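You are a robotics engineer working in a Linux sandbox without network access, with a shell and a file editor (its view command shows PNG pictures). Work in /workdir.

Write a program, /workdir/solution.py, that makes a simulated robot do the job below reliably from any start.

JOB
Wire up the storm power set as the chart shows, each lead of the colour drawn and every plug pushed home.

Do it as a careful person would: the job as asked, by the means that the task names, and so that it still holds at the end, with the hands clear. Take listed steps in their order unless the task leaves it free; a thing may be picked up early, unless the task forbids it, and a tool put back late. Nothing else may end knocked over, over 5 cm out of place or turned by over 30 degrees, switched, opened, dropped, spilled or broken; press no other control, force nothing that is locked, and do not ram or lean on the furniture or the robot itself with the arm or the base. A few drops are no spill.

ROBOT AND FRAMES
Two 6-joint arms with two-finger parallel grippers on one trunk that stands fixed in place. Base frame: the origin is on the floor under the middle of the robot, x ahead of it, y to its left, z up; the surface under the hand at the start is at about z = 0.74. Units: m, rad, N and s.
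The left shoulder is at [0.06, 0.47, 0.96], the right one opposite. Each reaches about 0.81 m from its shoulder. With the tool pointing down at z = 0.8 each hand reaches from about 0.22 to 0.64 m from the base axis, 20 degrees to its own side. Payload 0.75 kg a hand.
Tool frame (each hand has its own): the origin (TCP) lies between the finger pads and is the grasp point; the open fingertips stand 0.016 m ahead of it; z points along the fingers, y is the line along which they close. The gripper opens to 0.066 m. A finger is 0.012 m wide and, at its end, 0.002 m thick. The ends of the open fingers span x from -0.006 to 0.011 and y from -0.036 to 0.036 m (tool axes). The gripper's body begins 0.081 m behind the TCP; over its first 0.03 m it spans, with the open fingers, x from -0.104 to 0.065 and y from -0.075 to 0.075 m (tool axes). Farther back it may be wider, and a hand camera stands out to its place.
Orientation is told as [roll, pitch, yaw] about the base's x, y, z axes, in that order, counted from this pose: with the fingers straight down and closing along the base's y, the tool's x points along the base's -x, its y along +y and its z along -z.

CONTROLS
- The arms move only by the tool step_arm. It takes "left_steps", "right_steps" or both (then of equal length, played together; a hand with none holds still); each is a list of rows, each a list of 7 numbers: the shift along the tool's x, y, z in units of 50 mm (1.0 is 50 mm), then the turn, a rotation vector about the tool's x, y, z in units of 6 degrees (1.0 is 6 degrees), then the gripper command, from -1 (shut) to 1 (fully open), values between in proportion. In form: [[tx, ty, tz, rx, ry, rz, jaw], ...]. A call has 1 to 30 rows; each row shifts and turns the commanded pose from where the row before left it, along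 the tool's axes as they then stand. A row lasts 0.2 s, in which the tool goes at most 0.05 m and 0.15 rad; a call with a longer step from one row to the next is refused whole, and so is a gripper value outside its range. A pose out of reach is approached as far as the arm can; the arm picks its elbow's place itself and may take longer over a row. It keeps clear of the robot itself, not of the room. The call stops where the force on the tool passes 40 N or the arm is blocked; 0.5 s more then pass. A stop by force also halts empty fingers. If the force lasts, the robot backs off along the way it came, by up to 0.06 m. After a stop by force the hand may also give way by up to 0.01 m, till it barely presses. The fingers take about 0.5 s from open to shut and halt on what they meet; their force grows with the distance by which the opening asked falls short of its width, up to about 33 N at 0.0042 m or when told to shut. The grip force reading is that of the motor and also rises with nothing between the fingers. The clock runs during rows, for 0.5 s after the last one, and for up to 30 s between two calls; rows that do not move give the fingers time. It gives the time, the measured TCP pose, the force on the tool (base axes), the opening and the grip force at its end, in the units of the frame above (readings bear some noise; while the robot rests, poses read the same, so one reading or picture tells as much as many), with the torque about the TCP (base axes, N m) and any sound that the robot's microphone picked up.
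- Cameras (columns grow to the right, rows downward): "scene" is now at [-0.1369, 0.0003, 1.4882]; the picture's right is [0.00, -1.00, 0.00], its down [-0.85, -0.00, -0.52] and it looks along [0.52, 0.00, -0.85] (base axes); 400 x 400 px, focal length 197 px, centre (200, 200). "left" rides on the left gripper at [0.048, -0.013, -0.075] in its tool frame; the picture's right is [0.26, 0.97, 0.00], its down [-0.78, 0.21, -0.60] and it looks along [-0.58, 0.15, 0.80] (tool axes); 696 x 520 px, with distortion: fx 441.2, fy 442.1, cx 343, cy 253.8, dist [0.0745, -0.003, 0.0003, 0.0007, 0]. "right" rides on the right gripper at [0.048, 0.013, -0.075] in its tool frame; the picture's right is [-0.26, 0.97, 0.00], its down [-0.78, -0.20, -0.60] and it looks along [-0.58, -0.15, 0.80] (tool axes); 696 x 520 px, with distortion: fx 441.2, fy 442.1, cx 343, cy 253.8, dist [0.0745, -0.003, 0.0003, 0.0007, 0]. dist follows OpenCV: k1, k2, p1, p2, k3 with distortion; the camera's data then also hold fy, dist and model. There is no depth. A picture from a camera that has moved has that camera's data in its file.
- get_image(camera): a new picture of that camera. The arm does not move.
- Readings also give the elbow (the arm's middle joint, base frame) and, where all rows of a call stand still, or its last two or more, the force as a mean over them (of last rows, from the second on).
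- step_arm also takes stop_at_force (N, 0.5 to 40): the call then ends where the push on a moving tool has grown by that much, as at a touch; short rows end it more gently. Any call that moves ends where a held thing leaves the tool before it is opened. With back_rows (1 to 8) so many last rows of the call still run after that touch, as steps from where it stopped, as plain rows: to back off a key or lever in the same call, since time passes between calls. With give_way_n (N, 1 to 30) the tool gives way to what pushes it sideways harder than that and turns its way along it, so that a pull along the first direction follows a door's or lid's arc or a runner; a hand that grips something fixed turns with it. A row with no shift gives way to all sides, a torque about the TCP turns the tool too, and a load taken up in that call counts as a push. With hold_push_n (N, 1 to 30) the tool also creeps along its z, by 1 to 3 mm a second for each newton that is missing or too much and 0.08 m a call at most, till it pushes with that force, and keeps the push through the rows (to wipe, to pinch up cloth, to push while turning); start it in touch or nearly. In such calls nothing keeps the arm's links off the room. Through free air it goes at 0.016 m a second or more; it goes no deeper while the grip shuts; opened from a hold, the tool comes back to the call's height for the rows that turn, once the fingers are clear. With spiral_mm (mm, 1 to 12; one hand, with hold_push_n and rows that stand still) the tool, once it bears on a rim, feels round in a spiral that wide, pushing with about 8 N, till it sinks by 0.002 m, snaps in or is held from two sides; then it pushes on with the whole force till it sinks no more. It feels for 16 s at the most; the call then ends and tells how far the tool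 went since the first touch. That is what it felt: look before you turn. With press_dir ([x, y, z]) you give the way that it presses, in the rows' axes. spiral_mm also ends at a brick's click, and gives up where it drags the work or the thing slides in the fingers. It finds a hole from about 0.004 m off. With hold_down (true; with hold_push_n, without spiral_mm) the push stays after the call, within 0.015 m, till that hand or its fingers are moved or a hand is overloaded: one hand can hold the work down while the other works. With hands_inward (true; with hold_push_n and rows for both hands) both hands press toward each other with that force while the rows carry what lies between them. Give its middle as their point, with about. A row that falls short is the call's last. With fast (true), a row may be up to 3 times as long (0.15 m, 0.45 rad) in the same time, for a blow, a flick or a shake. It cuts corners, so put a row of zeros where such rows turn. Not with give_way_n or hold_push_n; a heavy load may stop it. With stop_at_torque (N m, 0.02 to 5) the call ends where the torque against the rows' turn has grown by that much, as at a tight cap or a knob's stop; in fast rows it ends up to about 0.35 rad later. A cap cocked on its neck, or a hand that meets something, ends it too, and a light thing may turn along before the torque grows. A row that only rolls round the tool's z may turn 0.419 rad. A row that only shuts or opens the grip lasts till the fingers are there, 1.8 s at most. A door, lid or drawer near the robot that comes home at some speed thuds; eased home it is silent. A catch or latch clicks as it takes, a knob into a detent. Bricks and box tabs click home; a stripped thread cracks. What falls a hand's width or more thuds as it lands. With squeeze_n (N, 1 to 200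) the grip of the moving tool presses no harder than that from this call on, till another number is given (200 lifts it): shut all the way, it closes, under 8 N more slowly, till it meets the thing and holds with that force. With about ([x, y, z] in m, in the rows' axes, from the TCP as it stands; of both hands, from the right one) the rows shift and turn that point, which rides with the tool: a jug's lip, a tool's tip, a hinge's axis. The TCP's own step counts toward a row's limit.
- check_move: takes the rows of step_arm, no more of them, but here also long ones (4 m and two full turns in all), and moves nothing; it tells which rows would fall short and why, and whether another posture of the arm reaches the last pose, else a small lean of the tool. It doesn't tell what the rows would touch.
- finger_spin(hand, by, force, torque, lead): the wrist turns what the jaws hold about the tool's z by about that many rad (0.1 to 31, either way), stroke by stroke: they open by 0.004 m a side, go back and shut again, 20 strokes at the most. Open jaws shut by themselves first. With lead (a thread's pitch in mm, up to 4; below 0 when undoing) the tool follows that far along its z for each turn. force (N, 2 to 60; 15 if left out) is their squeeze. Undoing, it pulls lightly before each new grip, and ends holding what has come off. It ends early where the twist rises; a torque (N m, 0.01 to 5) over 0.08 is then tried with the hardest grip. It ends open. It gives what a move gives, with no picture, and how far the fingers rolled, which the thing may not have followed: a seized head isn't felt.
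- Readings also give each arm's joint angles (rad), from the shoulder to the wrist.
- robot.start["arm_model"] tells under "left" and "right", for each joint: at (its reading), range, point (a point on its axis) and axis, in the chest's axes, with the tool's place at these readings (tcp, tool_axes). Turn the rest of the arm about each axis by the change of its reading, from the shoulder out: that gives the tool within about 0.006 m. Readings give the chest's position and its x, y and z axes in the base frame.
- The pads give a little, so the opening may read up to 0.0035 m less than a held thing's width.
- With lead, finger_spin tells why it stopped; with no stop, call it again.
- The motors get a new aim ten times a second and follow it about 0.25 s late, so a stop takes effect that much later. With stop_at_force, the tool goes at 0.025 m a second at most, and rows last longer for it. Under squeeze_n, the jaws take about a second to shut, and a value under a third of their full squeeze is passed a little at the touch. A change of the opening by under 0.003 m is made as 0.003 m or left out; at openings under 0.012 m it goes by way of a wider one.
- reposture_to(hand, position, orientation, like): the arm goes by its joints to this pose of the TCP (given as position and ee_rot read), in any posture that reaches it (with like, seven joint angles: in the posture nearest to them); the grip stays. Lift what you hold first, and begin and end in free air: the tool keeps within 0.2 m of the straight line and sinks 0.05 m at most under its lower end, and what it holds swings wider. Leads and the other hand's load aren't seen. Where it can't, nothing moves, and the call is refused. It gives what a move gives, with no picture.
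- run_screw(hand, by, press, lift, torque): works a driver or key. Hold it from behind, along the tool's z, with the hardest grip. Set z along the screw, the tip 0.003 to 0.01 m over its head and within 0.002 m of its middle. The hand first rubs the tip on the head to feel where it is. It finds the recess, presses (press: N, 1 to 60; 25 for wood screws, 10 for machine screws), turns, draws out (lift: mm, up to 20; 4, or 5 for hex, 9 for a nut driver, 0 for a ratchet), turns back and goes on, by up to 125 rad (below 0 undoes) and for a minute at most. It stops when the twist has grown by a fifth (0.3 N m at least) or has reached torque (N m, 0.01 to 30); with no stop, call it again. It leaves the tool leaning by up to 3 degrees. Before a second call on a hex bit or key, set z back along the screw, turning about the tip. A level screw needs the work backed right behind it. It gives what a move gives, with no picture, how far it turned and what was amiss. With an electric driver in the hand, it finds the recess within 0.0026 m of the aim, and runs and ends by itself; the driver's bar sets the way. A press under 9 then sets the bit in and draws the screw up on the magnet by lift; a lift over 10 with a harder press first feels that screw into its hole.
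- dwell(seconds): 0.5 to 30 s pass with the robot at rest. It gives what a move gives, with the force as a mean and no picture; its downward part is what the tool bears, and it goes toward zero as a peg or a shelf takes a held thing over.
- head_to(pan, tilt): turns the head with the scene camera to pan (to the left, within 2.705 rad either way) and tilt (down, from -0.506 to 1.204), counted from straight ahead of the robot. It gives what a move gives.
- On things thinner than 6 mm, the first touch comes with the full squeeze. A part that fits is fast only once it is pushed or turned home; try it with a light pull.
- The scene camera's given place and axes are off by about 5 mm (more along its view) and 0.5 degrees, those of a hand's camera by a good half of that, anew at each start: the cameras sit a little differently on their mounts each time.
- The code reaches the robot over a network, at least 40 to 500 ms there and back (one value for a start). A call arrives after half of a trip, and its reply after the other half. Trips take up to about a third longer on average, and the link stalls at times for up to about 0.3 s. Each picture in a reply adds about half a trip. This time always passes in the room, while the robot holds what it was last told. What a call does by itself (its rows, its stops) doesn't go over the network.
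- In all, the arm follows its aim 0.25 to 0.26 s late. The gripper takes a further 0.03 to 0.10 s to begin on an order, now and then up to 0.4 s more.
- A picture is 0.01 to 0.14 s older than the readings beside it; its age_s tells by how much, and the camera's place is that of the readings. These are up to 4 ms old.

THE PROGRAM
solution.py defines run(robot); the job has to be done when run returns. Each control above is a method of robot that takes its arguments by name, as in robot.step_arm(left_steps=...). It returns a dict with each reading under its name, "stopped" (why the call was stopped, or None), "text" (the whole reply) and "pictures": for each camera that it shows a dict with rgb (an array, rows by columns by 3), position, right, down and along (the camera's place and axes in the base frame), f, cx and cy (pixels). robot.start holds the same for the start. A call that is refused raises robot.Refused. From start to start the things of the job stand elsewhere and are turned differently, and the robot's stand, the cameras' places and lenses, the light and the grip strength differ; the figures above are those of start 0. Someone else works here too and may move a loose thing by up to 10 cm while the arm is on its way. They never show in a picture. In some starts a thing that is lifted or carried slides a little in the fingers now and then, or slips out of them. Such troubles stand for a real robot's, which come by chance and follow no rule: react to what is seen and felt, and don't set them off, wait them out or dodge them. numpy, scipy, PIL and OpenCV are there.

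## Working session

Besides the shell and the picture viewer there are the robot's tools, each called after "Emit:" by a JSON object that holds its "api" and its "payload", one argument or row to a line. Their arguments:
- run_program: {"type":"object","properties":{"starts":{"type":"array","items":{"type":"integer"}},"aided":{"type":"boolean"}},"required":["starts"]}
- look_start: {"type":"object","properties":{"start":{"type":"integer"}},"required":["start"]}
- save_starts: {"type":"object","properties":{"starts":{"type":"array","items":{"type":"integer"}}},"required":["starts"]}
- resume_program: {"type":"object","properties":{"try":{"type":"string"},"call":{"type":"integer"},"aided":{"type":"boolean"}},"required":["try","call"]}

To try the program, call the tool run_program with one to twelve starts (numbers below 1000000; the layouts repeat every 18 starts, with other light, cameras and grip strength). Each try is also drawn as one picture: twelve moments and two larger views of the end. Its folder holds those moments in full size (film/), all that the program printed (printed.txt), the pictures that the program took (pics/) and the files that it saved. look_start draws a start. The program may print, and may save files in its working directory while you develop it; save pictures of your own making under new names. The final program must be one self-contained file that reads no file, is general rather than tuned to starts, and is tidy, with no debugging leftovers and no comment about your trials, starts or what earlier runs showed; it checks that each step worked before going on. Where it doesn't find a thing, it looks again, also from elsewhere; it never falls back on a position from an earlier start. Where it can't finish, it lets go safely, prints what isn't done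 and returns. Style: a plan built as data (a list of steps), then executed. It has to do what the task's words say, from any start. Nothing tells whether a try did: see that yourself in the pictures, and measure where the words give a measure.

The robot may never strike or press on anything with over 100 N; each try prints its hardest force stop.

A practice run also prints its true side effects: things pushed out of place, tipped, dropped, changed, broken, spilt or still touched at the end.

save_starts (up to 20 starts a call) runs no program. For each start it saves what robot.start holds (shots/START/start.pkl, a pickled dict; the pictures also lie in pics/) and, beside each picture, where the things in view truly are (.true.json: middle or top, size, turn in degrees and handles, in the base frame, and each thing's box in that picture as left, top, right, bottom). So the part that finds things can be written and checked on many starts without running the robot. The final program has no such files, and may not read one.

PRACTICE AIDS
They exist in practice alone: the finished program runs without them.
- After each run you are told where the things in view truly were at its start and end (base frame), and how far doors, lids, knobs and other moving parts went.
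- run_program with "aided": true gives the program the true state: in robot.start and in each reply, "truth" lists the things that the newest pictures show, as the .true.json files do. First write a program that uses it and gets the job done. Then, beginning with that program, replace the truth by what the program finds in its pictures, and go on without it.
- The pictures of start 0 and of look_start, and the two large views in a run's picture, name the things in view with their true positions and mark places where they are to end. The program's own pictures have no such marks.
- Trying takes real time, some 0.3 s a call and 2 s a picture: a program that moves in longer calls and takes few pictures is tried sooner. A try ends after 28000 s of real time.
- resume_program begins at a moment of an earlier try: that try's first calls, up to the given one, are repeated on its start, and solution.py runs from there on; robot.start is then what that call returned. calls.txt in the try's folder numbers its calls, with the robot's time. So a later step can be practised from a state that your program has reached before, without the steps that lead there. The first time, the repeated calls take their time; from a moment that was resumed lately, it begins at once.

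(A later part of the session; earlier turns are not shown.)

View /workdir/runs/038_start260/film.png

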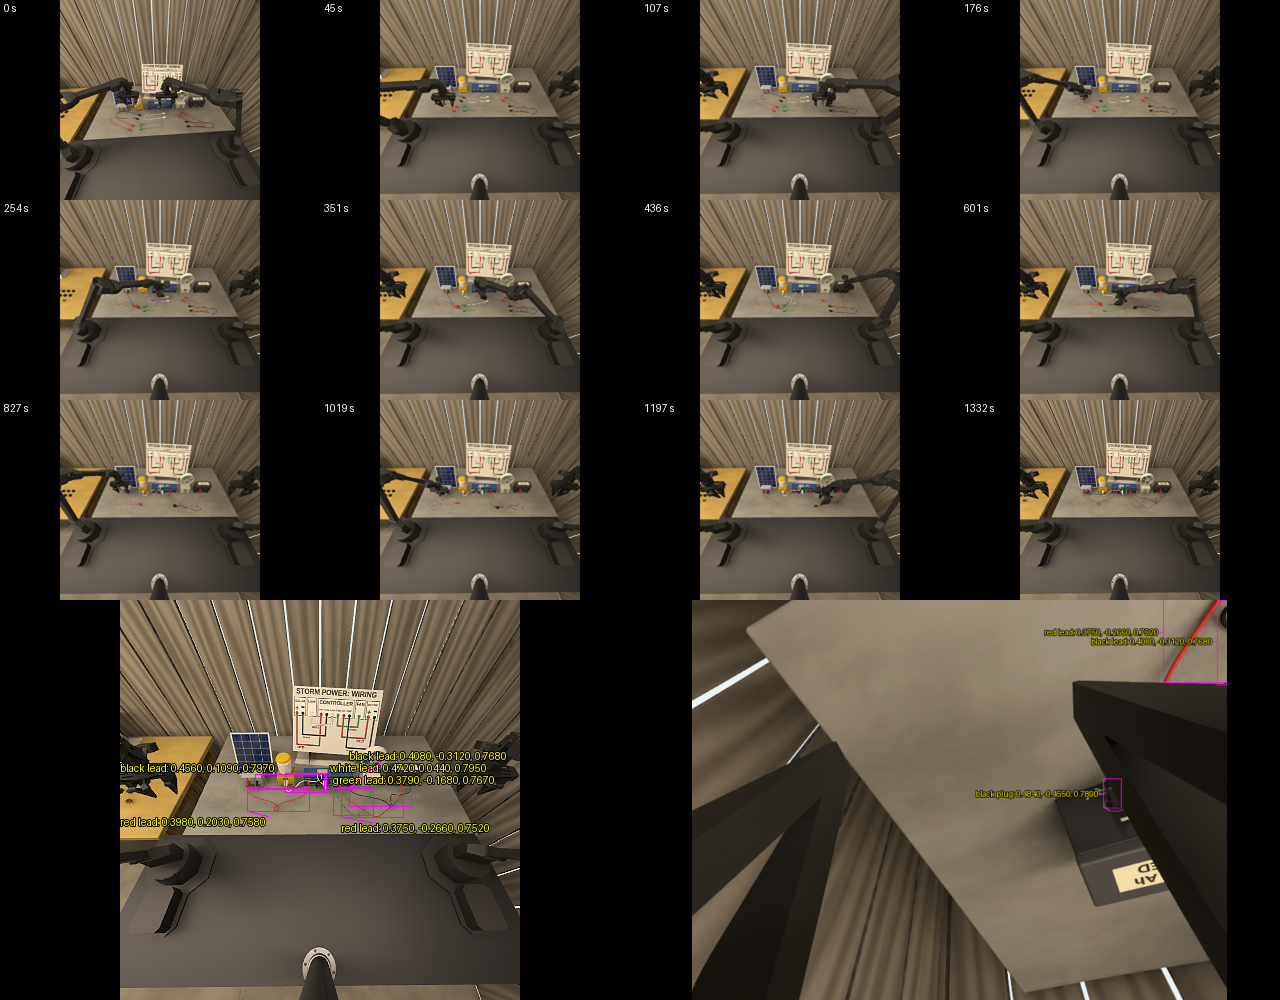

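```bash
cd /workdir && cat src/head.py src/a_geom.py src/b_set.py src/c_view.py
```

```text
from collections import namedtuple
from contextlib import suppress
from itertools import combinations, permutations, product

import cv2
import numpy as np
from numpy.linalg import norm
from scipy.linalg import block_diag
from scipy.spatial.transform import Rotation
from scipy.special import ndtr

# ---------------------------------------------------------------- rigid poses (4 x 4)

def rot(vector):
    return cv2.Rodrigues(np.asarray(vector, float))[0]


def rotvec(R):
    return Rotation.from_matrix(R).as_rotvec()


def cross(a, b):
    return np.array([a[1] * b[2] - a[2] * b[1], a[2] * b[0] - a[0] * b[2], a[0] * b[1] - a[1] * b[0]])


def pose(p=(0, 0, 0), R=np.eye(3)):
    T = np.eye(4)
    T[:3, :3], T[:3, 3] = R, p
    return T


def nudge(x):
    """Pose from a shift and a rotation vector."""
    return pose(x[:3], rot(x[3:6]))


def turned(roll=0.0, pitch=0.0, yaw=0.0):
    return rot([0, 0, yaw]) @ rot([0, pitch, 0]) @ rot([roll, 0, 0])


def inverse(T):
    return pose(-T[:3, 3] @ T[:3, :3], T[:3, :3].T)


def carry(T, points):
    return np.asarray(points, float) @ T[:3, :3].T + T[:3, 3]


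def shifted(T, by):
    return pose(T[:3, 3] + by, T[:3, :3])


def gap(A, B):
    """Shift and rotation vector, in base axes, that take B to A."""
    return np.r_[A[:3, 3] - B[:3, 3], rotvec(A[:3, :3] @ B[:3, :3].T)]


def blend(A, B, part):
    d = gap(B, A) * part
    return pose(A[:3, 3] + d[:3], rot(d[3:]) @ A[:3, :3])


def squared_up(M):
    u, _, vt = np.linalg.svd(M)
    return u @ vt


def wrap(angle):
    return (angle + np.pi) % (2 * np.pi) - np.pi


def heading(T):
    return np.arctan2(T[1, 0], T[0, 0])


DOWN = np.diag([-1.0, 1.0, -1.0])


def tool_pose(p, tilt=0.0, yaw=0.0, roll=0.0):
    """Fingers down, their tips swung by tilt toward yaw, the hand leaning sideways by roll."""
    return pose(p, turned(roll, 0, yaw) @ rot([0, -tilt, 0]) @ DOWN)


# ---------------------------------------------------------------- kinematics

JOINTS = [0, 1, 3, 4, 5, 6]


class Chain:
    """One arm's joints: waist, shoulder, elbow and a wrist whose three axes meet."""

    def __init__(self, start, hand):
        model = start["arm_model"][hand]
        chest = pose(start["chest position"], squared_up(np.array(start["chest axes"]).T))
        self.zero = np.array(model["at"], float)[JOINTS]
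        self.limits = np.array(model["range"], float)[JOINTS]
        self.points = carry(chest, model["point"])[JOINTS]
        axes = np.array(model["axis"], float)[JOINTS] @ chest[:3, :3].T
        self.axes = axes / np.linalg.norm(axes, axis=1, keepdims=True)
        self.tool = chest @ pose(model["tcp"], squared_up(np.array(model["tool_axes"]).T))
        self.wrist = carry(inverse(self.tool), self.points[4])

    def forward(self, q, jacobian=False):
        R, t, points, axes = np.eye(3), np.zeros(3), [], []
        for point, axis, angle in zip(self.points, self.axes, q - self.zero):
            points.append(R @ point + t)
            axes.append(R @ axis)
            R = R @ rot(axis * angle)
            t = points[-1] - R @ point
        T = pose(t, R) @ self.tool
        if not jacobian:
            return T
        return T, np.vstack([cross(np.transpose(axes), (T[:3, 3] - points).T), np.transpose(axes)])

    def refine(self, T, q, rounds=4, damping=1e-7):
        """Joint angles near q that give the pose T."""
        weight = np.array([1, 1, 1, 0.2, 0.2, 0.2])
        for _ in range(rounds):
            now, J = self.forward(q, True)
            J = J * weight[:, None]
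            q = q + np.linalg.solve(J.T @ J + damping * np.eye(6), J.T @ (gap(T, now) * weight))
        return q

    def solve(self, T):
        """Joint angles for T with the elbow up and the wrist bent down; None out of reach."""
        def angle(axis, a, b):
            return np.arctan2(axis @ cross(a, b), a @ b - (a @ axis) * (b @ axis))

        a, (_, shoulder, elbow, _, wrist, _) = self.axes, self.points
        upper, fore, goal = elbow - shoulder, wrist - elbow, carry(T, self.wrist) - shoulder
        cosine = (goal @ goal - upper @ upper - fore @ fore) / (2 * norm(upper) * norm(fore))
        if abs(cosine) > 0.995:
            return None
        d = np.zeros(6)
        d[0] = angle(a[0], wrist - shoulder, goal)
        d[2] = np.arccos(cosine) - angle(a[2], upper, fore)
        d[1] = angle(a[1], upper + rot(a[2] * d[2]) @ fore, rot(-a[0] * d[0]) @ goal)
        rest = (rot(a[0] * d[0]) @ rot(a[1] * d[1]) @ rot(a[2] * d[2])).T @ T[:3, :3] @ self.tool[:3, :3].T
        last = rest @ a[5]
        d[3] = angle(a[3], a[5], last)
        d[4] = angle(a[4], a[5], rot(-a[3] * d[3]) @ last)
        d[5] = angle(a[5], a[4], (rot(a[3] * d[3]) @ rot(a[4] * d[4])).T @ rest @ a[4])
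        return wrap(self.zero + d)

    def margin(self, q):
        return min(np.min(q - self.limits[:, 0]), np.min(self.limits[:, 1] - q))


# ---------------------------------------------------------------- the power set

# Row axes: origin amid the controller's sockets, x into the devices, y to the left, z up.
Socket = namedtuple("Socket", "device y colour kind")
SOCKETS = {
    "solar +": Socket("solar", 0.405, "red", "banana"),
    "solar -": Socket("solar", 0.365, "black", "banana"),
    "lamp": Socket("lamp", 0.215, "white", "barrel"),
    "SUN+": Socket("controller", 0.10, "red", "banana"),
    "SUN-": Socket("controller", 0.06, "black", "banana"),
    "LAMP": Socket("controller", 0.02, "white", "usb"),
    "FAN": Socket("controller", -0.02, "green", "barrel"),
    "BAT+": Socket("controller", -0.06, "red", "banana"),
    "BAT-": Socket("controller", -0.10, "black", "banana"),
    "fan": Socket("fan", -0.215, "green", "barrel"),
    "battery +": Socket("battery", -0.365, "red", "banana"),
    "battery -": Socket("battery", -0.405, "black", "banana"),
}
# Of two leads of one colour, one belongs to the left side (1) and one to the right (-1).
Lead = namedtuple("Lead", "colour ends side")
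LEADS = [Lead("red", ("SUN+", "solar +"), 1), Lead("black", ("SUN-", "solar -"), 1),
         Lead("white", ("LAMP", "lamp"), 0), Lead("green", ("FAN", "fan"), 0),
         Lead("red", ("BAT+", "battery +"), -1), Lead("black", ("BAT-", "battery -"), -1)]
LEAD_OF = {name: lead for lead in LEADS for name in lead.ends}
LEAD_SPAN = 0.38
SOCKET_HEIGHT = 0.04
TABLE_Z = 0.74
TABLE_SPAN = (-0.33, 0.06), (-0.62, 0.62)
PAINT = {"red": (200, 40, 35), "black": (35, 35, 35), "white": (215, 215, 210), "green": (55, 150, 65),
         "solar": (160, 162, 158), "lamp": (195, 150, 20), "controller": (40, 65, 115),
         "fan": (205, 200, 195), "battery": (45, 45, 48), "hole": (15, 15, 15)}

# Plug axes: origin amid the body's front face, x along the pin, z up.
Kind = namedtuple("Kind", "half_width pin_length pin_half_width pin_half_height")
KINDS = {"banana": Kind(0.0065, 0.016, 0.002, 0.002), "barrel": Kind(0.0065, 0.010, 0.00275, 0.00275),
         "usb": Kind(0.008, 0.009, 0.006, 0.00225)}
BODY_LENGTH, HALF_HEIGHT = 0.028, 0.0065
BODY_MIDDLE = np.array([-BODY_LENGTH / 2, 0, 0])

# One finger (tool axes, y counted from its pad).
FINGER = np.array([[-0.007, 0, 0.017], [0.007, 0, 0.017], [-0.007, 0.003, 0.017], [0.007, 0.003, 0.017],
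                   [-0.022, 0.005, -0.06], [0.027, 0.005, -0.06], [-0.022, 0.03, -0.06], [0.027, 0.03, -0.06]])

# Boxes round the devices: x from, to, y from, to, top (row axes).
DEVICES = np.array([
    [0, 0.045, 0.333, 0.437, 0.034], [0.085, 0.25, 0.28, 0.49, 0.19],
    [0, 0.07, 0.173, 0.257, 0.033], [0.002, 0.07, 0.195, 0.235, 0.13], [0.012, 0.06, 0.181, 0.249, 0.13],
    [0, 0.06, -0.124, 0.124, 0.039], [0.1, 0.35, -0.35, 0.35, 0.36],
    [0, 0.07, -0.257, -0.173, 0.033], [0.016, 0.06, -0.277, -0.153, 0.145], [0.016, 0.06, -0.26, -0.17, 0.17],
    [-0.001, 0.065, -0.462, -0.309, 0.064]])

# Boxes round the gripper's rail, wrist, cameras and camera arm: from, to along the tool's x, y, z.
HAND_BOXES = [
    [-0.03, 0.03, -0.075, 0.075, -0.105, -0.078], [-0.035, 0.035, -0.035, 0.035, -0.23, -0.105],
    [0.03, 0.065, -0.03, 0.03, -0.1, -0.072], [-0.104, -0.06, -0.025, 0.025, -0.14, -0.099],
    [-0.115, -0.104, -0.025, 0.025, -0.143, -0.12], [-0.06, -0.035, -0.025, 0.025, -0.135, -0.105]]


# ---------------------------------------------------------------- pictures

class View:
    """One picture with its lens; T is the camera's pose in the base frame."""

    def __init__(self, picture):
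        self.rgb = np.asarray(picture["rgb"], np.float32)
        self.soft = cv2.GaussianBlur(self.rgb, (0, 0), 0.8)
        self.size = np.array(self.rgb.shape[1::-1])
        self.f = np.array([picture["f"], picture.get("fy", picture["f"])])
        self.centre = np.array([picture["cx"], picture["cy"]])
        self.dist = np.array(picture.get("dist", np.zeros(5)), float)
        axes = np.array([picture["right"], picture["down"], picture["along"]], float).T
        self.T = self.read = pose(picture["position"], squared_up(axes))
        self.free, self.likeness = np.ones(self.rgb.shape[:2], np.float32), {}

    def project(self, points):
        c = (np.asarray(points, float) - self.T[:3, 3]) @ self.T[:3, :3]
        xy = c[..., :2] / np.maximum(c[..., 2:], 1e-3)
        x, y = xy[..., 0], xy[..., 1]
        r = np.minimum(x * x + y * y, 4)
        k1, k2, p1, p2, _ = self.dist
        skew = np.stack([2 * p1 * x * y + p2 * (r + 2 * x * x), p1 * (r + 2 * y * y) + 2 * p2 * x * y], -1)
        return (xy * (1 + k1 * r + k2 * r * r)[..., None] + skew) * self.f + self.centre

    def rays(self, pixels):
        """Directions through the pixels, in base axes."""
        goal = (np.asarray(pixels, float) - self.centre) / self.f
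        flat = cv2.undistortPoints(goal.reshape(-1, 1, 2), np.eye(3), self.dist).reshape(goal.shape)
        return np.concatenate([flat, np.ones_like(flat[..., :1])], -1) @ self.T[:3, :3].T

    def hull(self, points):
        """Mask of the convex body with these corners; what lies behind the lens is cut off."""
        depth = (points - self.T[:3, 3]) @ self.T[:3, 2] - 0.012
        i, j = np.nonzero(np.outer(depth > 0, depth <= 0))
        cuts = points[i] + (points[j] - points[i]) * (depth[i] / (depth[i] - depth[j]))[:, None]
        points = np.vstack([points[depth > 0], cuts])
        mask = np.zeros(self.rgb.shape[:2], np.uint8)
        if len(points) > 2:
            local = carry(inverse(self.T), points)
            ring = cv2.convexHull((local[:, :2] / local[:, 2:]).astype(np.float32))[:, 0]
            ring = np.linspace(ring, np.roll(ring, -1, 0), 16, axis=1).reshape(-1, 2)
            outline = self.project(carry(self.T, np.c_[ring, np.ones(len(ring))]))
            cv2.fillPoly(mask, [outline.round().astype(np.int32)], 1)
        return mask

    def hide(self, points, margin):
        self.free = self.free * (1 - cv2.dilate(self.hull(points), disc(margin)))

    def sees(self, points):
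        return sample(self.free, self.project(points)) > 0.9


def disc(radius):
    return cv2.getStructuringElement(cv2.MORPH_ELLIPSE, (2 * radius + 1, 2 * radius + 1))


def sample(image, pixels):
    """The image's values at any array of pixels; zero outside it."""
    flat = pixels.reshape(-1, 2).clip(-9, 9999).astype(np.float32)
    padded = np.vstack([flat, np.zeros((-len(flat) % 256, 2), np.float32)]).reshape(-1, 256, 2)
    values = cv2.remap(image, padded, None, cv2.INTER_LINEAR).reshape((-1,) + image.shape[2:])
    return values[:len(flat)].reshape(pixels.shape[:-1] + image.shape[2:])


def grid(*spans):
    return np.stack(np.meshgrid(*spans, indexing="ij"), -1)


# ---------------------------------------------------------------- sockets

def socket_zones(yz, kind, blur):
    """Shares of hole, coloured disc, white rims and device face at points of a socket's face."""
    r = norm(yz, axis=-1)
    if kind == "usb":
        hole = np.maximum(abs(yz[..., 0]) - 0.0068, abs(yz[..., 1]) - 0.003)
    else:
        hole = r - (0.0025 if kind == "banana" else 0.00325)
    a, b, c, d = (ndtr(edge / blur) for edge in (hole, hole - 0.0005, r - 0.01056, r - 0.01157))
    return np.stack([1 - a, b - c, a - b + c - d, d], -1)


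def spot_socket(view, socket, guess, reach):
    """Best match of the socket's look on the face within reach of the guess, with its score."""
    step, half = 0.0007, 19
    span = np.arange(-int(reach / step) - half, int(reach / step) + half + 1) * step
    yz = grid(span, span)
    pixels = view.project(carry(guess, np.concatenate([0 * yz[..., :1], yz], -1)))
    face = np.sqrt(cv2.GaussianBlur(sample(view.rgb, pixels), (0, 0), 0.7))
    inner = np.arange(-half, half + 1) * step
    paints = np.array([PAINT[name] for name in ("hole", socket.colour, "white", socket.device)])
    look = np.sqrt(socket_zones(grid(inner, inner), socket.kind, 0.0006) @ paints).astype(np.float32)
    score = cv2.matchTemplate(face, look, cv2.TM_CCOEFF_NORMED)
    i, j = np.unravel_index(score.argmax(), score.shape)
    return guess @ pose([0, span[i + half], span[j + half]]), score[i, j]


def fit_socket(view, socket, guess, spread):
    """Fit the socket's rings to the pixels. Gives its pose, that pose's covariance (shift, pitch
    and yaw in its own axes) and the share of the picture's variance explained; None if unseen."""
    rim = view.project(carry(guess, grid([0], [-0.018, 0.018], [-0.018, 0.018]).reshape(-1, 3)))
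    low, high = rim.min(0).astype(int).clip(0), np.minimum(rim.max(0).astype(int), view.size)
    if min(high - low) < 10:
        return None
    window = np.s_[low[1]:high[1], low[0]:high[0]]
    rays = view.rays(grid(np.arange(low[1], high[1]), np.arange(low[0], high[0]))[..., ::-1])

    def placed(x):
        return guess @ pose(x[:3], rot([0, x[3], x[4]]))

    def on_face(x, rays):
        T = placed(x)
        eye, along = carry(inverse(T), view.T[:3, 3]), rays @ T[:3, :3]
        return eye[1:] - along[..., 1:] * (eye[0] / along[..., :1])

    x, steps, spread = np.zeros(6), np.array([2e-5] * 3 + [1e-3] * 2 + [0.02]), np.r_[spread, 0.3]
    for smooth in (2.5, 1.2, 0, 0):
        r = norm(on_face(x, rays), axis=-1)
        used = (r < (0.015 if smooth > 2 else 0.013)) & (view.free[window] > 0.5)
        if used.sum() < 150:
            return None
        pixel = np.maximum(np.hypot(*np.gradient(r))[used], 1e-5)
        seen = (cv2.GaussianBlur(view.rgb[window], (0, 0), smooth) if smooth else view.rgb[window])[used]
        weight, used_rays = np.ones(len(seen)), rays[used]

        def zones(x):
            return socket_zones(on_face(x, used_rays), socket.kind, pixel * np.hypot(smooth, 0.7 * np.exp(x[5])))

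        for _ in range(3):
            B = zones(x)
            to_paints = np.linalg.solve((B.T * weight) @ B + 1e-3 * np.eye(4), B.T * weight)
            paints = to_paints @ seen
            error = seen - B @ paints
            J = np.stack([(zones(x + s) - B) @ paints / s.sum() for s in np.diag(steps)], -1).reshape(len(B), -1)
            J = (J - B @ (to_paints @ J)).reshape(-1, 3, 6)
            weight = 1 / (1 + (norm(error, axis=1) / 25) ** 2)
            Jw = (J * weight[:, None, None]).reshape(-1, 6) / 20 ** 2
            H = Jw.T @ J.reshape(-1, 6) + np.diag(spread ** -2)
            x = x + np.linalg.solve(H, Jw.T @ error.ravel() - x / spread ** 2)
    return placed(x), np.linalg.inv(H)[:5, :5], 1 - np.sum(error ** 2) / np.sum((seen - seen.mean(0)) ** 2)


def find_row(view):
    """Rough pose of the row of devices in the scene picture: the blue controller, with the yellow
    lamp to its left. None if they don't show."""
    tint = view.rgb / (view.rgb.sum(-1, keepdims=True) + 30)
    tint = tint - np.median(tint, (0, 1))
    blue = ((tint[..., 2] - tint[..., 0]) / 0.2).clip(0, 1)
    yellow = ((tint[..., 1] - tint[..., 2]) / 0.2).clip(0, 1)
    across = np.linspace(-0.115, 0.115, 12)
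    parts = [(blue, 1, grid([0.01, 0.03, 0.05], across, [0.035])),
             (blue, 1, grid([0], across, [-0.025, 0.025])),
             (blue, -1, grid([-0.02], across, [-SOCKET_HEIGHT])),
             (blue, -1, grid([0.02], [-0.155, 0.155], [-0.02, 0.02])),
             (yellow, 1, grid([0], SOCKETS["lamp"].y + np.array([-0.025, 0, 0.025]), [-0.02, 0.02]))]
    places = grid(np.arange(0.3, 0.75, 0.005), np.arange(-0.35, 0.35, 0.005), [TABLE_Z + SOCKET_HEIGHT]).reshape(-1, 3)
    score = sum(sign * np.mean([sample(image, view.project(places + p)) for p in points.reshape(-1, 3)], 0)
                for image, sign, points in parts)
    return pose(places[score.argmax()]) if score.max() > 1.2 else None


# ---------------------------------------------------------------- calibration

class Calibration:
    """Where the row stands, and how far each arm's joints and camera are from their readings,
    fitted to all the sockets seen so far."""

    ROW = [0.03, 0.03, 0.003, 0.06]
    ARM = [0.015] * 3 + [0.05] * 3 + [0.003] * 3 + [0.006] * 3 + [0.004] + [0.002] * 3

    def __init__(self, chains, row):
        self.chains, self.first_row, self.sightings = chains, row, []
        self.spread = np.r_[self.ROW, self.ARM, self.ARM]
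        self.x = np.zeros(len(self.spread))
        self.parts = {"left": np.s_[4:20], "right": np.s_[20:36]}

    def row(self, x=None):
        x = self.x if x is None else x
        return self.first_row @ pose(x[:3], turned(yaw=x[3]))

    def socket(self, name, x=None):
        return self.row(x) @ pose([0, SOCKETS[name].y, 0])

    def table(self):
        return self.row()[2, 3] - SOCKET_HEIGHT

    def tool(self, hand, q, x=None):
        """True pose of the tool at the joint readings q."""
        own = (self.x if x is None else x)[self.parts[hand]]
        return shifted(self.chains[hand].forward(q + own[:6]), own[13:16])

    def joints(self, hand, T):
        """Joint readings at which the tool truly has the pose T; None out of reach."""
        own = self.x[self.parts[hand]]
        q = self.chains[hand].solve(shifted(T, -own[13:16]))
        return None if q is None else q - own[:6]

    def camera(self, hand, q, mount, x=None):
        return self.tool(hand, q, x) @ mount @ nudge((self.x if x is None else x)[self.parts[hand]][6:12])

    def add(self, view, found):
        """Take in the sockets found in a view: name -> (pose, covariance)."""
        seen = [(name, inverse(view.T) @ T, C + np.diag([3e-4, 2e-4, 2e-4, 0.005, 0.005]) ** 2)
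                for name, (T, C) in found.items()]
        shared = np.vstack([self.sway(T, view) for T, _ in found.values()])
        noise = block_diag(*[C for _, _, C in seen]) + shared @ shared.T
        self.sightings.append((view.hand, view.q, view.mount, seen, np.linalg.inv(np.linalg.cholesky(noise))))
        for _ in range(3 if len(self.sightings) < 8 else 1):
            self.improve()

    @staticmethod
    def sway(T, view):
        """How the unmodelled play of the arm in one view shows in a socket's measured pose."""
        lever = (T[:3, 3] - view.tool[:3, 3]) @ T[:3, :3]
        J = np.eye(6)
        J[:3, 3:] = np.cross(np.eye(3), lever).T
        return J[[0, 1, 2, 4, 5]] * ([0.0007] * 3 + [0.005] * 3)

    def misfit(self, sighting, x):
        hand, q, mount, seen, whiten = sighting
        camera, errors = self.camera(hand, q, mount, x), []
        for name, T, _ in seen:
            T = inverse(self.socket(name, x)) @ camera @ shifted(T, T[:3, 3] * x[self.parts[hand]][12])
            errors += [*T[:3, 3], -T[2, 0], T[1, 0]]
        return whiten @ errors

    def improve(self):
        H, g = np.diag(self.spread ** -2), self.x / self.spread ** 2
        for sighting in self.sightings:
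            error = self.misfit(sighting, self.x)
            J = np.zeros((len(error), len(self.x)))
            for i in np.r_[0:4, self.parts[sighting[0]]]:
                J[:, i] = (self.misfit(sighting, self.x + 1e-5 * np.eye(len(self.x))[i]) - error) / 1e-5
            weight = 1 / (1 + np.mean(error ** 2) / 9) if len(self.sightings) > 4 else 1
            H, g = H + weight * J.T @ J, g + weight * J.T @ error
        self.x = self.x - np.linalg.solve(H, g)
```

```bash
cd /workdir && cat src/d_plug.py src/e_hand.py
```

```text
# ---------------------------------------------------------------- plugs

Plug = namedtuple("Plug", "colour kind T score")


def middle(plug):
    return carry(plug.T, BODY_MIDDLE)


def lying_at(point, yaw):
    return pose(point, turned(yaw=yaw)) @ pose(-BODY_MIDDLE)


def lying_flat(T):
    return lying_at(carry(T, BODY_MIDDLE), heading(T))


def ring(x, radius):
    a = np.linspace(0, 2 * np.pi, 20, endpoint=False)
    return np.c_[np.full(20, x), radius * np.cos(a), radius * np.sin(a)]


def plug_parts(colour, kind):
    """Corner points of four convex parts: body, strain relief, pin and the start of the lead.
    The shaded rim of a coloured plug doesn't show as its colour, so that looks a little smaller."""
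    size, inset = KINDS[kind], {"white": 0.0, "black": 0.00025}.get(colour, 0.0002)
    bevel = 0.0027 - inset
    ball = np.vstack([ring(bevel * np.sin(a), bevel * np.cos(a)) for a in np.linspace(0, np.pi / 2, 4)])
    inner = np.sign(ball + 1e-9) * (np.array([BODY_LENGTH / 2, size.half_width, HALF_HEIGHT]) - bevel - inset)
    body = np.vstack([(ball + inner) * [end, 1, 1] for end in (-1, 1)]) + BODY_MIDDLE
    r, tip = size.pin_half_width - 0.0002, size.pin_length
    if kind == "usb":
        pin = grid([0, tip - 0.0015], [-r, r], [-size.pin_half_height, size.pin_half_height]).reshape(-1, 3)
    else:
        pin = np.vstack([ring(0, r), ring(tip - 0.003, r), ring(tip, 0.0006)])
    return [body, np.vstack([ring(-BODY_LENGTH, 0.0042 - inset), ring(-BODY_LENGTH - 0.01, 0.0028 - inset)]), pin,
            np.vstack([ring(-BODY_LENGTH - 0.009, 0.0022), ring(-BODY_LENGTH - 0.022, 0.003)])]


PARTS = {(s.colour, s.kind): plug_parts(s.colour, s.kind) for s in SOCKETS.values()}


def likeness(view, colour):
    """Picture of how much each pixel is of this colour: about 0 on the table and 1 on a plug."""
    if colour not in view.likeness:
        r, g, b = cv2.split(view.rgb / view.grey)
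        measure = {"red": lambda: (r - g) / 0.7, "green": lambda: (g - np.maximum(r, b)) / 0.35, "gold": lambda: (g - b) / 0.45,
                   "black": lambda: -np.log(0.05 + 0.95 * np.maximum(r, g)) / 0.7, "white": lambda: (np.minimum(r, g) - 1) / 0.3}
        view.likeness[colour] = measure[colour]()
    return view.likeness[colour]


def outline(view, T, parts):
    """Points on the plug's outline (plug axes), their outward normals in the picture and their parts."""
    spacing = max(1.5, 0.0008 * view.f[0] / norm(T[:3, 3] - view.T[:3, 3]))
    rims = []
    for points in parts:
        pixels = view.project(carry(T, points))
        order = cv2.convexHull(pixels.astype(np.float32), returnPoints=False)[:, 0]
        along = np.roll(pixels[order], -1, 0) - pixels[order]
        length = np.maximum(norm(along, axis=1), 1e-9)
        rims.append((points[order], pixels[order], along[:, ::-1] * [1, -1] / length[:, None], length))
    found = []
    for part, (points, _, normals, length) in enumerate(rims[:3]):
        ends = np.cumsum(length)
        at = np.arange(spacing / 2, ends[-1], spacing)[:300]
        i = np.searchsorted(ends, at)
        points = points[i] + (np.roll(points, -1, 0) - points)[i] * (1 - (ends[i] - at) / length[i])[:, None]
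        pixels, keep = view.project(carry(T, points)), np.ones(len(at), bool)
        for _, corners, outward, _ in rims[:part] + rims[part + 1:]:
            keep &= (pixels @ outward.T - np.sum(corners * outward, 1)).max(1) > 1
        found.append((points[keep], normals[i][keep], np.full(keep.sum(), part)))
    return [np.concatenate(column) for column in zip(*found)]


def colour_steps(view, plug, probes, part):
    """How much the plug's own colours fall off outward along each line of probes."""
    metal = likeness(view, "gold" if plug.kind == "banana" else "black")
    across = np.where(part[:, None] == 2, sample(metal, probes), sample(likeness(view, plug.colour), probes))
    drop = across[:, :-6] - across[:, 6:]
    return drop if plug.kind == "banana" else np.where(part[:, None] == 2, abs(drop), drop)


def any_steps(view, plug, probes, part):
    """How much the picture changes along each line of probes: for a white plug in the hand's shadow."""
    across = np.log(sample(view.soft, probes) + 25)
    return np.tanh(norm(across[:, :-6] - across[:, 6:], axis=-1) / 0.6) * 0.8


def fit_plug(view, plug, spread, windows, steps=colour_steps):
    """Draw the plug's outline onto the edges in the picture. The spread says how far it may shift
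    and turn, in its own axes; the score of the result is the share of outline that shows."""
    to_middle, spread = pose(BODY_MIDDLE), np.asarray(spread, float)

    def placed(x):
        return plug.T @ to_middle @ nudge(x) @ inverse(to_middle)

    x = np.zeros(6)
    scale = view.f[0] / norm(middle(plug) - view.T[:3, 3])
    for window in np.maximum(np.array(windows) * 0.001 * scale, 2.0):
        points, normals, part = outline(view, placed(x), PARTS[plug[:2]])
        pixels = view.project(carry(placed(x), points))
        shown = np.minimum(sample(view.free, pixels + 2 * normals), sample(view.free, pixels - 2 * normals)) > 0.9
        if shown.sum() < 0.2 * len(shown) + 10:
            return plug._replace(score=0.0)
        hidden = np.bincount(part[~shown], minlength=3)
        points, normals, part, pixels = points[shown], normals[shown], part[shown], pixels[shown]
        offsets = np.arange(-2 * int(window) - 4, 2 * int(window) + 5) / 2
        drop, offsets = steps(view, plug, pixels[:, None] + normals[:, None] * offsets[:, None], part), offsets[3:-3]
        rows = np.arange(len(drop))
        best = (drop * np.exp(-0.5 * (offsets / window) ** 2))[:, 1:-1].argmax(1) + 1
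        low, top, high = drop[rows, best - 1], drop[rows, best], drop[rows, best + 1]
        error = offsets[best] + (0.25 * (high - low) / np.maximum(2 * top - low - high, 1e-3)).clip(-0.5, 0.5)
        strength = ((top - 0.05) / 0.25).clip(0, 1)
        trust = strength * np.where((part == 2) & (plug.kind != "banana"), 0.3, 1)
        moved = view.project([carry(placed(x + step), points) for step in 1e-5 * np.eye(6)])
        J = np.sum((moved - pixels) * normals, -1).T / 1e-5
        step = np.zeros(6)
        for _ in range(3):
            weight = trust / (1 + ((error - J @ step) / (0.5 * window)) ** 2) / max(1.0, 0.3 * window) ** 2
            step = np.linalg.solve((J.T * weight) @ J + np.diag(spread ** -2), (J.T * weight) @ error - x / spread ** 2)
        x = x + step
    agree = strength * np.exp(-0.5 * ((error - J @ step) / max(0.9, 0.0003 * scale)) ** 2)
    shares = (np.bincount(part, agree, 3) + 0.5 * hidden + 0.5) / (np.bincount(part, minlength=3) + hidden + 1)
    score = np.max(np.array([[0.5, 0.25, 0.25], [0.4, 0.1, 0.5]] if plug.kind == "banana" else [[0.6, 0.3, 0.1]]) @ shares)
    if steps is colour_steps:
        inside = view.project(carry(placed(x), grid(np.linspace(-0.034, -0.003, 12), [-0.002, 0.002], [0])))
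        filled = np.percentile(sample(likeness(view, plug.colour), inside), 70)
        score *= np.clip(filled / (0.25 if plug.colour == "white" else 0.6), 0, 1)
    return plug._replace(T=placed(x), score=score)


def right_way_round(view, plug):
    """Above zero where the lead's colour goes on behind the body rather than before it."""
    ahead = np.arange(0.003, 0.017, 0.002)
    paint, ends = likeness(view, plug.colour).clip(0, 1), []
    for places in (-BODY_LENGTH - ahead, ahead):
        points = carry(plug.T, grid(places, [-0.0012, 0.0012], [0]))
        shown = view.sees(points)
        ends.append(np.mean(np.where(shown, sample(paint, view.project(points)), 0.5)))
    return ends[0] - ends[1]


def blobs(image):
    """How much each place of a millimetre map stands out from all sides as a plug's body does."""
    def moved(layer, by):
        return cv2.warpAffine(layer, np.array([[1, 0, -by[1]], [0, 1, -by[0]]]), layer.shape[::-1])

    soft, scores = cv2.GaussianBlur(cv2.resize(image, None, fx=0.5, fy=0.5, interpolation=cv2.INTER_AREA), (0, 0), 1.3), []
    for yaw in np.arange(12) * np.pi / 12:
        along, across = turned(yaw=yaw)[:2, :2].T / 2
        inside = (soft + moved(soft, 8 * along) + moved(soft, -8 * along)) / 3
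        around = [(moved(soft, a * along + b * across) + moved(soft, c * along + d * across)) / 2
                  for a, b, c, d in ((7, 15, -7, 15), (7, -15, -7, -15), (24, 6, 24, -6), (-24, 6, -24, -6))]
        scores.append(inside - 0.5 * np.max(around, 0) - 0.5 * np.mean(around, 0))
    return np.max(scores, 0)


LYING = np.array([0.006, 0.006, 0.002, 0.12, 0.08, 0.3])
KINDS_OF = {colour: sorted({s.kind for s in SOCKETS.values() if s.colour == colour})
            for colour in ("red", "black", "green", "white")}


def ground(image):
    """The slow changes of a millimetre map."""
    coarse = cv2.medianBlur((image[::4, ::4] * 50 + 128).clip(0, 255).astype(np.uint8), 13)
    return cv2.resize((coarse.astype(np.float32) - 128) / 50, image.shape[::-1])


def top_view(view, colour, places):
    """Likeness to the colour at places on the table, less its slow changes. Only what has that colour
    at a plug's top and at its bottom counts, and thin gaps, as from a lead lying across, are bridged."""
    shown = sample(view.free * view.table, view.project(places)) > 0.9
    image, low, high = (np.where(shown, sample(likeness(view, colour), view.project(places + [0, 0, z])), 0)
                        .astype(np.float32) for z in (0, -0.004, 0.004))
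    body = np.min([cv2.morphologyEx(layer, cv2.MORPH_CLOSE, disc(3)) for layer in (image, low, high)], 0)
    return np.where(shown, body - ground(image), 0).clip(0, 1).astype(np.float32)


def rough_fits(view, colour, point):
    """Poses of a lying plug near the point whose outlines suit the picture: the best few that differ."""
    span, kind, options = np.arange(-0.009, 0.0091, 0.0015), KINDS_OF[colour][0], []
    places = point + grid(span, span, [0]).reshape(-1, 3)
    shifts, gauge = view.project(places) - view.project(point), 0.001 * view.f[0] / norm(point - view.T[:3, 3])
    for yaw in np.arange(40) * np.pi / 20:
        T = lying_at(point, yaw)
        points, normals, part = (column[::2] for column in outline(view, T, PARTS[colour, kind]))
        probes = view.project(carry(T, points)) + shifts[:, None] + np.array([-gauge, gauge])[:, None, None, None] * normals
        inside, outside = np.where(part == 2, sample(likeness(view, "gold" if kind == "banana" else "black"), probes),
                                   sample(likeness(view, colour), probes))
        drop = np.where((part == 2) & (kind != "banana"), abs(inside - outside), inside - outside)
        weights = np.where(part == 2, 2.5 if kind == "banana" else 0.7, 1)
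        scores = np.average(drop.clip(-0.1, 0.4) * sample(view.free, probes).min(0), 1, weights)
        options += [(scores[k], places[k], yaw) for k in np.argsort(-scores)[:30]]
    chosen = []
    for score, place, yaw in sorted(options, key=lambda option: -option[0]):
        if len(chosen) < 3 and score > 0.06 and all(norm(place - p) > 0.009 or abs(wrap(yaw - y)) > 1 for p, y in chosen):
            chosen.append((place, yaw))
    return [Plug(colour, kind, lying_at(place, yaw), 0) for place, yaw in chosen]


def find_plugs(view, colour, places, expected=()):
    """The plugs of a colour that lie within a millimetre grid of places at the height of their axes."""
    best, places = blobs(top_view(view, colour, places)), places[::2, ::2]
    plugs, seeds = [], [np.r_[middle(plug)[:2], places[0, 0, 2]] for plug in expected if view.sees(middle(plug))]
    while len(seeds) < 8 and best.max() > 0.25:
        i, j = np.unravel_index(best.argmax(), best.shape)
        best[max(i - 5, 0):i + 6, max(j - 5, 0):j + 6] = 0
        seeds.append(places[i, j])

    def is_new(point):
        return all(norm(point - middle(plug)) > 0.012 or plug.score < 0.78 for plug in plugs)

    for seed in filter(is_new, seeds):
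        for guess in rough_fits(view, colour, seed):
            if is_new(middle(guess)):
                plugs.append(settle(view, guess))
    return distinct(plugs)


def distinct(plugs):
    """The plausible fits, and of those that overlap the best."""
    plugs = sorted((plug for plug in plugs if plug.score > 0.55), key=lambda plug: -plug.score)
    return [plug for k, plug in enumerate(plugs) if all(norm(middle(plug) - middle(p)) > 0.012 for p in plugs[:k])]


def settle(view, plug):
    """The best fit of any kind of this colour near the plug's pose. If a close search gives a poor fit,
    the search is widened, and then the plug is taken to lie on an edge, on its nose, or both."""
    def tried(lift=0.0, roll=0.0, dip=0.0, spread=1.0, windows=(3, 2, 1.2, 0.7, 0.4)):
        T = plug.T @ pose(BODY_MIDDLE + [0, 0, lift], turned(roll, dip)) @ pose(-BODY_MIDDLE)
        fits = [fit_plug(view, Plug(plug.colour, kind, T, 0), spread * LYING, windows) for kind in KINDS_OF[plug.colour]]
        return [fit._replace(score=fit.score * (0.9 if lift else 1)) for fit in fits]

    fits = tried(spread=0.5, windows=(1.5, 1.2, 1, 0.7, 0.4))
    if 0.3 < max(fit.score for fit in fits) < 0.8:
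        fits += tried()
    if 0.4 < max(fit.score for fit in fits) < 0.72:
        fits += tried(0.002, np.pi / 4) + tried(0.004, 0, 0.3) + tried(0.005, np.pi / 4, 0.3)
    best = max(fits, key=lambda fit: fit.score)
    return best._replace(score=best.score * (1 + 0.5 * min(right_way_round(view, best), 0)))


AROUND = 0.001 * grid(np.arange(-60, 80), np.arange(-40, 41), [2])[:, :, 0]


def clutter(view, plug):
    """For the places AROUND a lying plug's middle: 1 where a lead or another plug shows, a little where unseen."""
    pixels = view.project(carry(lying_flat(plug.T), AROUND + BODY_MIDDLE))
    parts = [sample(cv2.dilate(view.hull(carry(plug.T, part)), disc(2)), pixels) > 0 for part in PARTS[plug[:2]]]
    shown, own, taken = sample(view.free, pixels) > 0.9, np.any(parts, 0), []
    shadow = 0.35 * cv2.dilate(own.astype(np.uint8), disc(5))
    for colour in KINDS_OF:
        image = np.where(shown, sample(likeness(view, colour), pixels), 0)
        there = image - ground(np.where(own, 0, image)) > 0.55 + shadow * (colour == "black")
        there &= ~(own if colour == plug.colour else parts[2] & ~parts[0])
        taken.append(cv2.morphologyEx(there.astype(np.uint8), cv2.MORPH_OPEN, disc(1)))
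    return np.where(shown, np.max(taken, 0), 0.1)


def crowding(taken, plug, along, beside):
    """Square millimetres of clutter within a finger's reach of a place along the plug, and so far beside it."""
    x, y = AROUND[..., 0] - along, AROUND[..., 1]
    return taken[(-0.0085 < x) & (x < 0.0105) & (abs(y) < KINDS[plug.kind].half_width + beside)].sum()


def stretches(view, colour, places):
    """Straight pieces of lead of this colour with nothing beside them, within a millimetre grid of
    places. Each is given as the pose that a plug would have there, both ways round."""
    pixels = view.project(places - [0, 0, 0.004])
    shown = sample(view.free * view.table, pixels) > 0.9
    layers = {name: np.where(shown, sample(likeness(view, name), pixels), 0) for name in KINDS_OF}
    layers = {name: (layer - ground(layer)).clip(0, 0.7) / 0.7 for name, layer in layers.items()}
    taken = (~shown | (np.max(list(layers.values()), 0) > 0.7)).astype(np.float32)
    own = layers[colour] - (colour == "black") * np.maximum(layers["red"], layers["green"])
    own, span, scores = cv2.GaussianBlur(own, (0, 0), 0.8), np.arange(-18, 19), []
    for yaw in np.arange(16) * np.pi / 16:
        along, across = abs(grid(span, span) @ turned(yaw=yaw)[:2, :2]).transpose(2, 0, 1)
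        core, sides = (along < 12) & (across < 1.2), (along < 10) & (6 < across) & (across < 14)
        scores.append(cv2.filter2D(own, -1, core / core.sum()) - 4 * cv2.filter2D(taken, -1, sides / sides.sum()))
    best, yaws, found = np.max(scores, 0), np.argmax(scores, 0) * np.pi / 16, []
    while best.max() > 0.7 and len(found) < 80:
        i, j = np.unravel_index(best.argmax(), best.shape)
        best[max(i - 9, 0):i + 10, max(j - 9, 0):j + 10] = 0
        found += [lying_at(places[i, j], yaws[i, j] + turn) for turn in (0, np.pi)]
    return found


def bare_share(view, plug):
    """Share of the plug's top that shows its colour, in light or shade."""
    top = carry(plug.T, grid(np.linspace(-0.026, -0.003, 12), [-0.003, 0, 0.003], [HALF_HEIGHT]))
    r, g, b = np.moveaxis(sample(view.soft, view.project(top)) / view.grey + 0.05, -1, 0)
    most, least = np.max([r, g, b], 0), np.min([r, g, b], 0)
    return np.mean({"red": (r > 1.15 * g) & (b > 0.7 * g), "green": g > 1.04 * np.maximum(r, b),
                    "black": (least > 0.6 * most) & (most < 1), "white": (least > 0.7 * most) & (most > 0.4)}[plug.colour])


# ---------------------------------------------------------------- moving an arm

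class Trouble(Exception):
    """A step didn't work as meant."""


class Stuck(Trouble):
    """A plug can't be taken where it lies."""


class Hand:
    """One arm, moved along paths of joint angles. Sag and friction leave each joint short of its
    aim by an amount that depends on the way it last went; that is added in advance."""

    FULL, LIGHT, TIGHT = 0.066, 0.009, 0.005
    STIFFNESS = np.array([170, 300, 400, 82, 200, 13])
    SAG = 1e-3 * np.array([0, -22.7, -6.8, -0.8, 0, 1])
    FRICTION = 1e-3 * np.array([2.4, 18.3, 7.5, 1.5, 3.5, 2.5])

    def __init__(self, robot, name):
        self.robot, self.name, self.side = robot, name, 1 if name == "left" else -1
        self.chain = Chain(robot.start, name)
        self.way, self.bias = np.ones(6), np.zeros(6)
        self.opening, self.adrift, self.snapped, self.pops = self.FULL, True, False, 0
        self.grasp = self.held = None
        self.grips = 0
        self.take(robot.start)
        self.aim = self.q.copy()

    def take(self, reply):
        self.reply = reply
        read = pose(reply[self.name + "_position"], turned(*reply[self.name + "_ee_rot"]) @ DOWN)
        self.q = self.chain.refine(read, np.array(reply[self.name + "_joint angles"])[JOINTS], 1, 1e-3)
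        self.width = reply[self.name + "_grip_width"]
        heard = str(reply.get("heard"))
        if "snap" in heard or "pop" in heard:
            self.snapped = heard.rfind("snap") > heard.rfind("pop")
        self.pops += heard.count("pop")
        if reply.get("heard") and heard != "snap": say("HEARD", heard)  #D
        self.force = np.array(reply.get(self.name + "_mean force", reply[self.name + "_contact_force"]))

    def anchor(self, q):
        """Go to q by an absolute command, so that the aim is known exactly again."""
        T = self.chain.forward(q)
        angles = Rotation.from_matrix(T[:3, :3] @ DOWN).as_euler("xyz")
        try:
            self.take(self.robot.reposture_to(hand=self.name, position=T[:3, 3].tolist(),
                                              orientation=angles.tolist(), like=np.insert(q, 2, 0).tolist()))
        except self.robot.Refused:
            return
        self.adrift = bool(self.reply["stopped"]) or np.abs(self.q - q).max() > 0.1
        self.aim, self.bias = self.q.copy() if self.adrift else q.copy(), np.zeros(6)

    def play(self, aims, pace=1.0, rest=1, **options):
        """Send the aims as rows, then rest for some rows. Raises Trouble where the arm is stopped."""
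        rows, now, jaw = [], self.chain.forward(self.aim), 2 * self.opening / self.FULL - 1
        for aim in aims:
            arc = [self.chain.forward(q) for q in np.linspace(self.aim, aim, 5)]
            span = 4 * np.max([[norm(d[:3]) / 0.044, norm(d[3:]) / 0.13] for d in map(gap, arc[1:], arc)])
            count = int(max(span, np.abs(aim - self.aim).max() / 0.14) / pace) + 1
            for q in np.linspace(self.aim, aim, count + 1)[1:]:
                then = self.chain.forward(q)
                step, now = inverse(now) @ then, then
                rows.append([*(step[:3, 3] / 0.05).tolist(), *np.degrees(rotvec(step[:3, :3]) / 6).tolist(), jaw])
            self.aim = np.array(aim)
        rows += [[0, 0, 0, 0, 0, 0, jaw]] * rest
        for first in range(0, len(rows), 30):
            try:
                self.take(self.robot.step_arm(**{self.name + "_steps": rows[first:first + 30]}, **options))
            except self.robot.Refused as refusal:
                self.reply = dict(self.reply, stopped=str(refusal))
            short = any("out of reach" in key for key in self.reply)
            if self.reply["stopped"] or short:
                self.aim, self.adrift = self.aim_for(self.q, 0), True
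                raise Trouble(f"the {self.name} arm stopped: {self.reply['stopped'] or 'out of reach'}")

    def aim_for(self, q, way):
        """The aim that leaves the joints at q when they come from that way. The shoulder's load grows with the reach."""
        load = np.ones(6)
        load[1] = norm((self.chain.forward(q)[:3, 3] - self.chain.points[1])[:2]) / 0.45
        return q + self.bias + load * (self.SAG + way * self.FRICTION)

    def follow(self, path, pace=1.0, learn=0.5):
        """Move through the joint angles of the path, and learn that share of the miss at its end."""
        aims, before = [], self.q
        for before, q in zip([self.q] + path, path):
            way = np.where(abs(q - before) > 0.0008, np.sign(q - before), self.way)
            if np.any(way != self.way):
                aims.append(self.aim_for(before, way))
            self.way = way
            aims.append(self.aim_for(q, way))
        self.play(aims, pace)
        note("follow", hand=self.name, path=path, q=self.q, aim=self.aim, before=before, way=self.way, bias=self.bias.copy(), learn=learn)  #D
        driven = ((self.q - before) * self.way > 0.001) | (abs(path[-1] - before) > 0.003)
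        self.bias += learn * np.where(driven, path[-1] - self.q, 0).clip(-0.02, 0.02)

    def press(self, q, force, lever):
        """Aim past q by what makes the soft joints exert the force at that lever from the TCP."""
        torques = self.chain.forward(q, True)[1].T @ np.r_[force, cross(lever, force)]
        self.play([self.aim_for(q, self.way) + torques / self.STIFFNESS], pace=0.2, rest=2)

    def ease(self, q):
        """Aim so that the arm, standing near q, neither pushes nor pulls."""
        self.play([self.aim_for(q, 0)], pace=0.3)

    def grip(self, opening, **options):
        self.opening = min(opening, self.FULL)
        self.grips += 1
        self.play([], rest=3, **options)

    def holds_plug(self):
        return self.opening <= self.LIGHT and self.width > 0.0102
```

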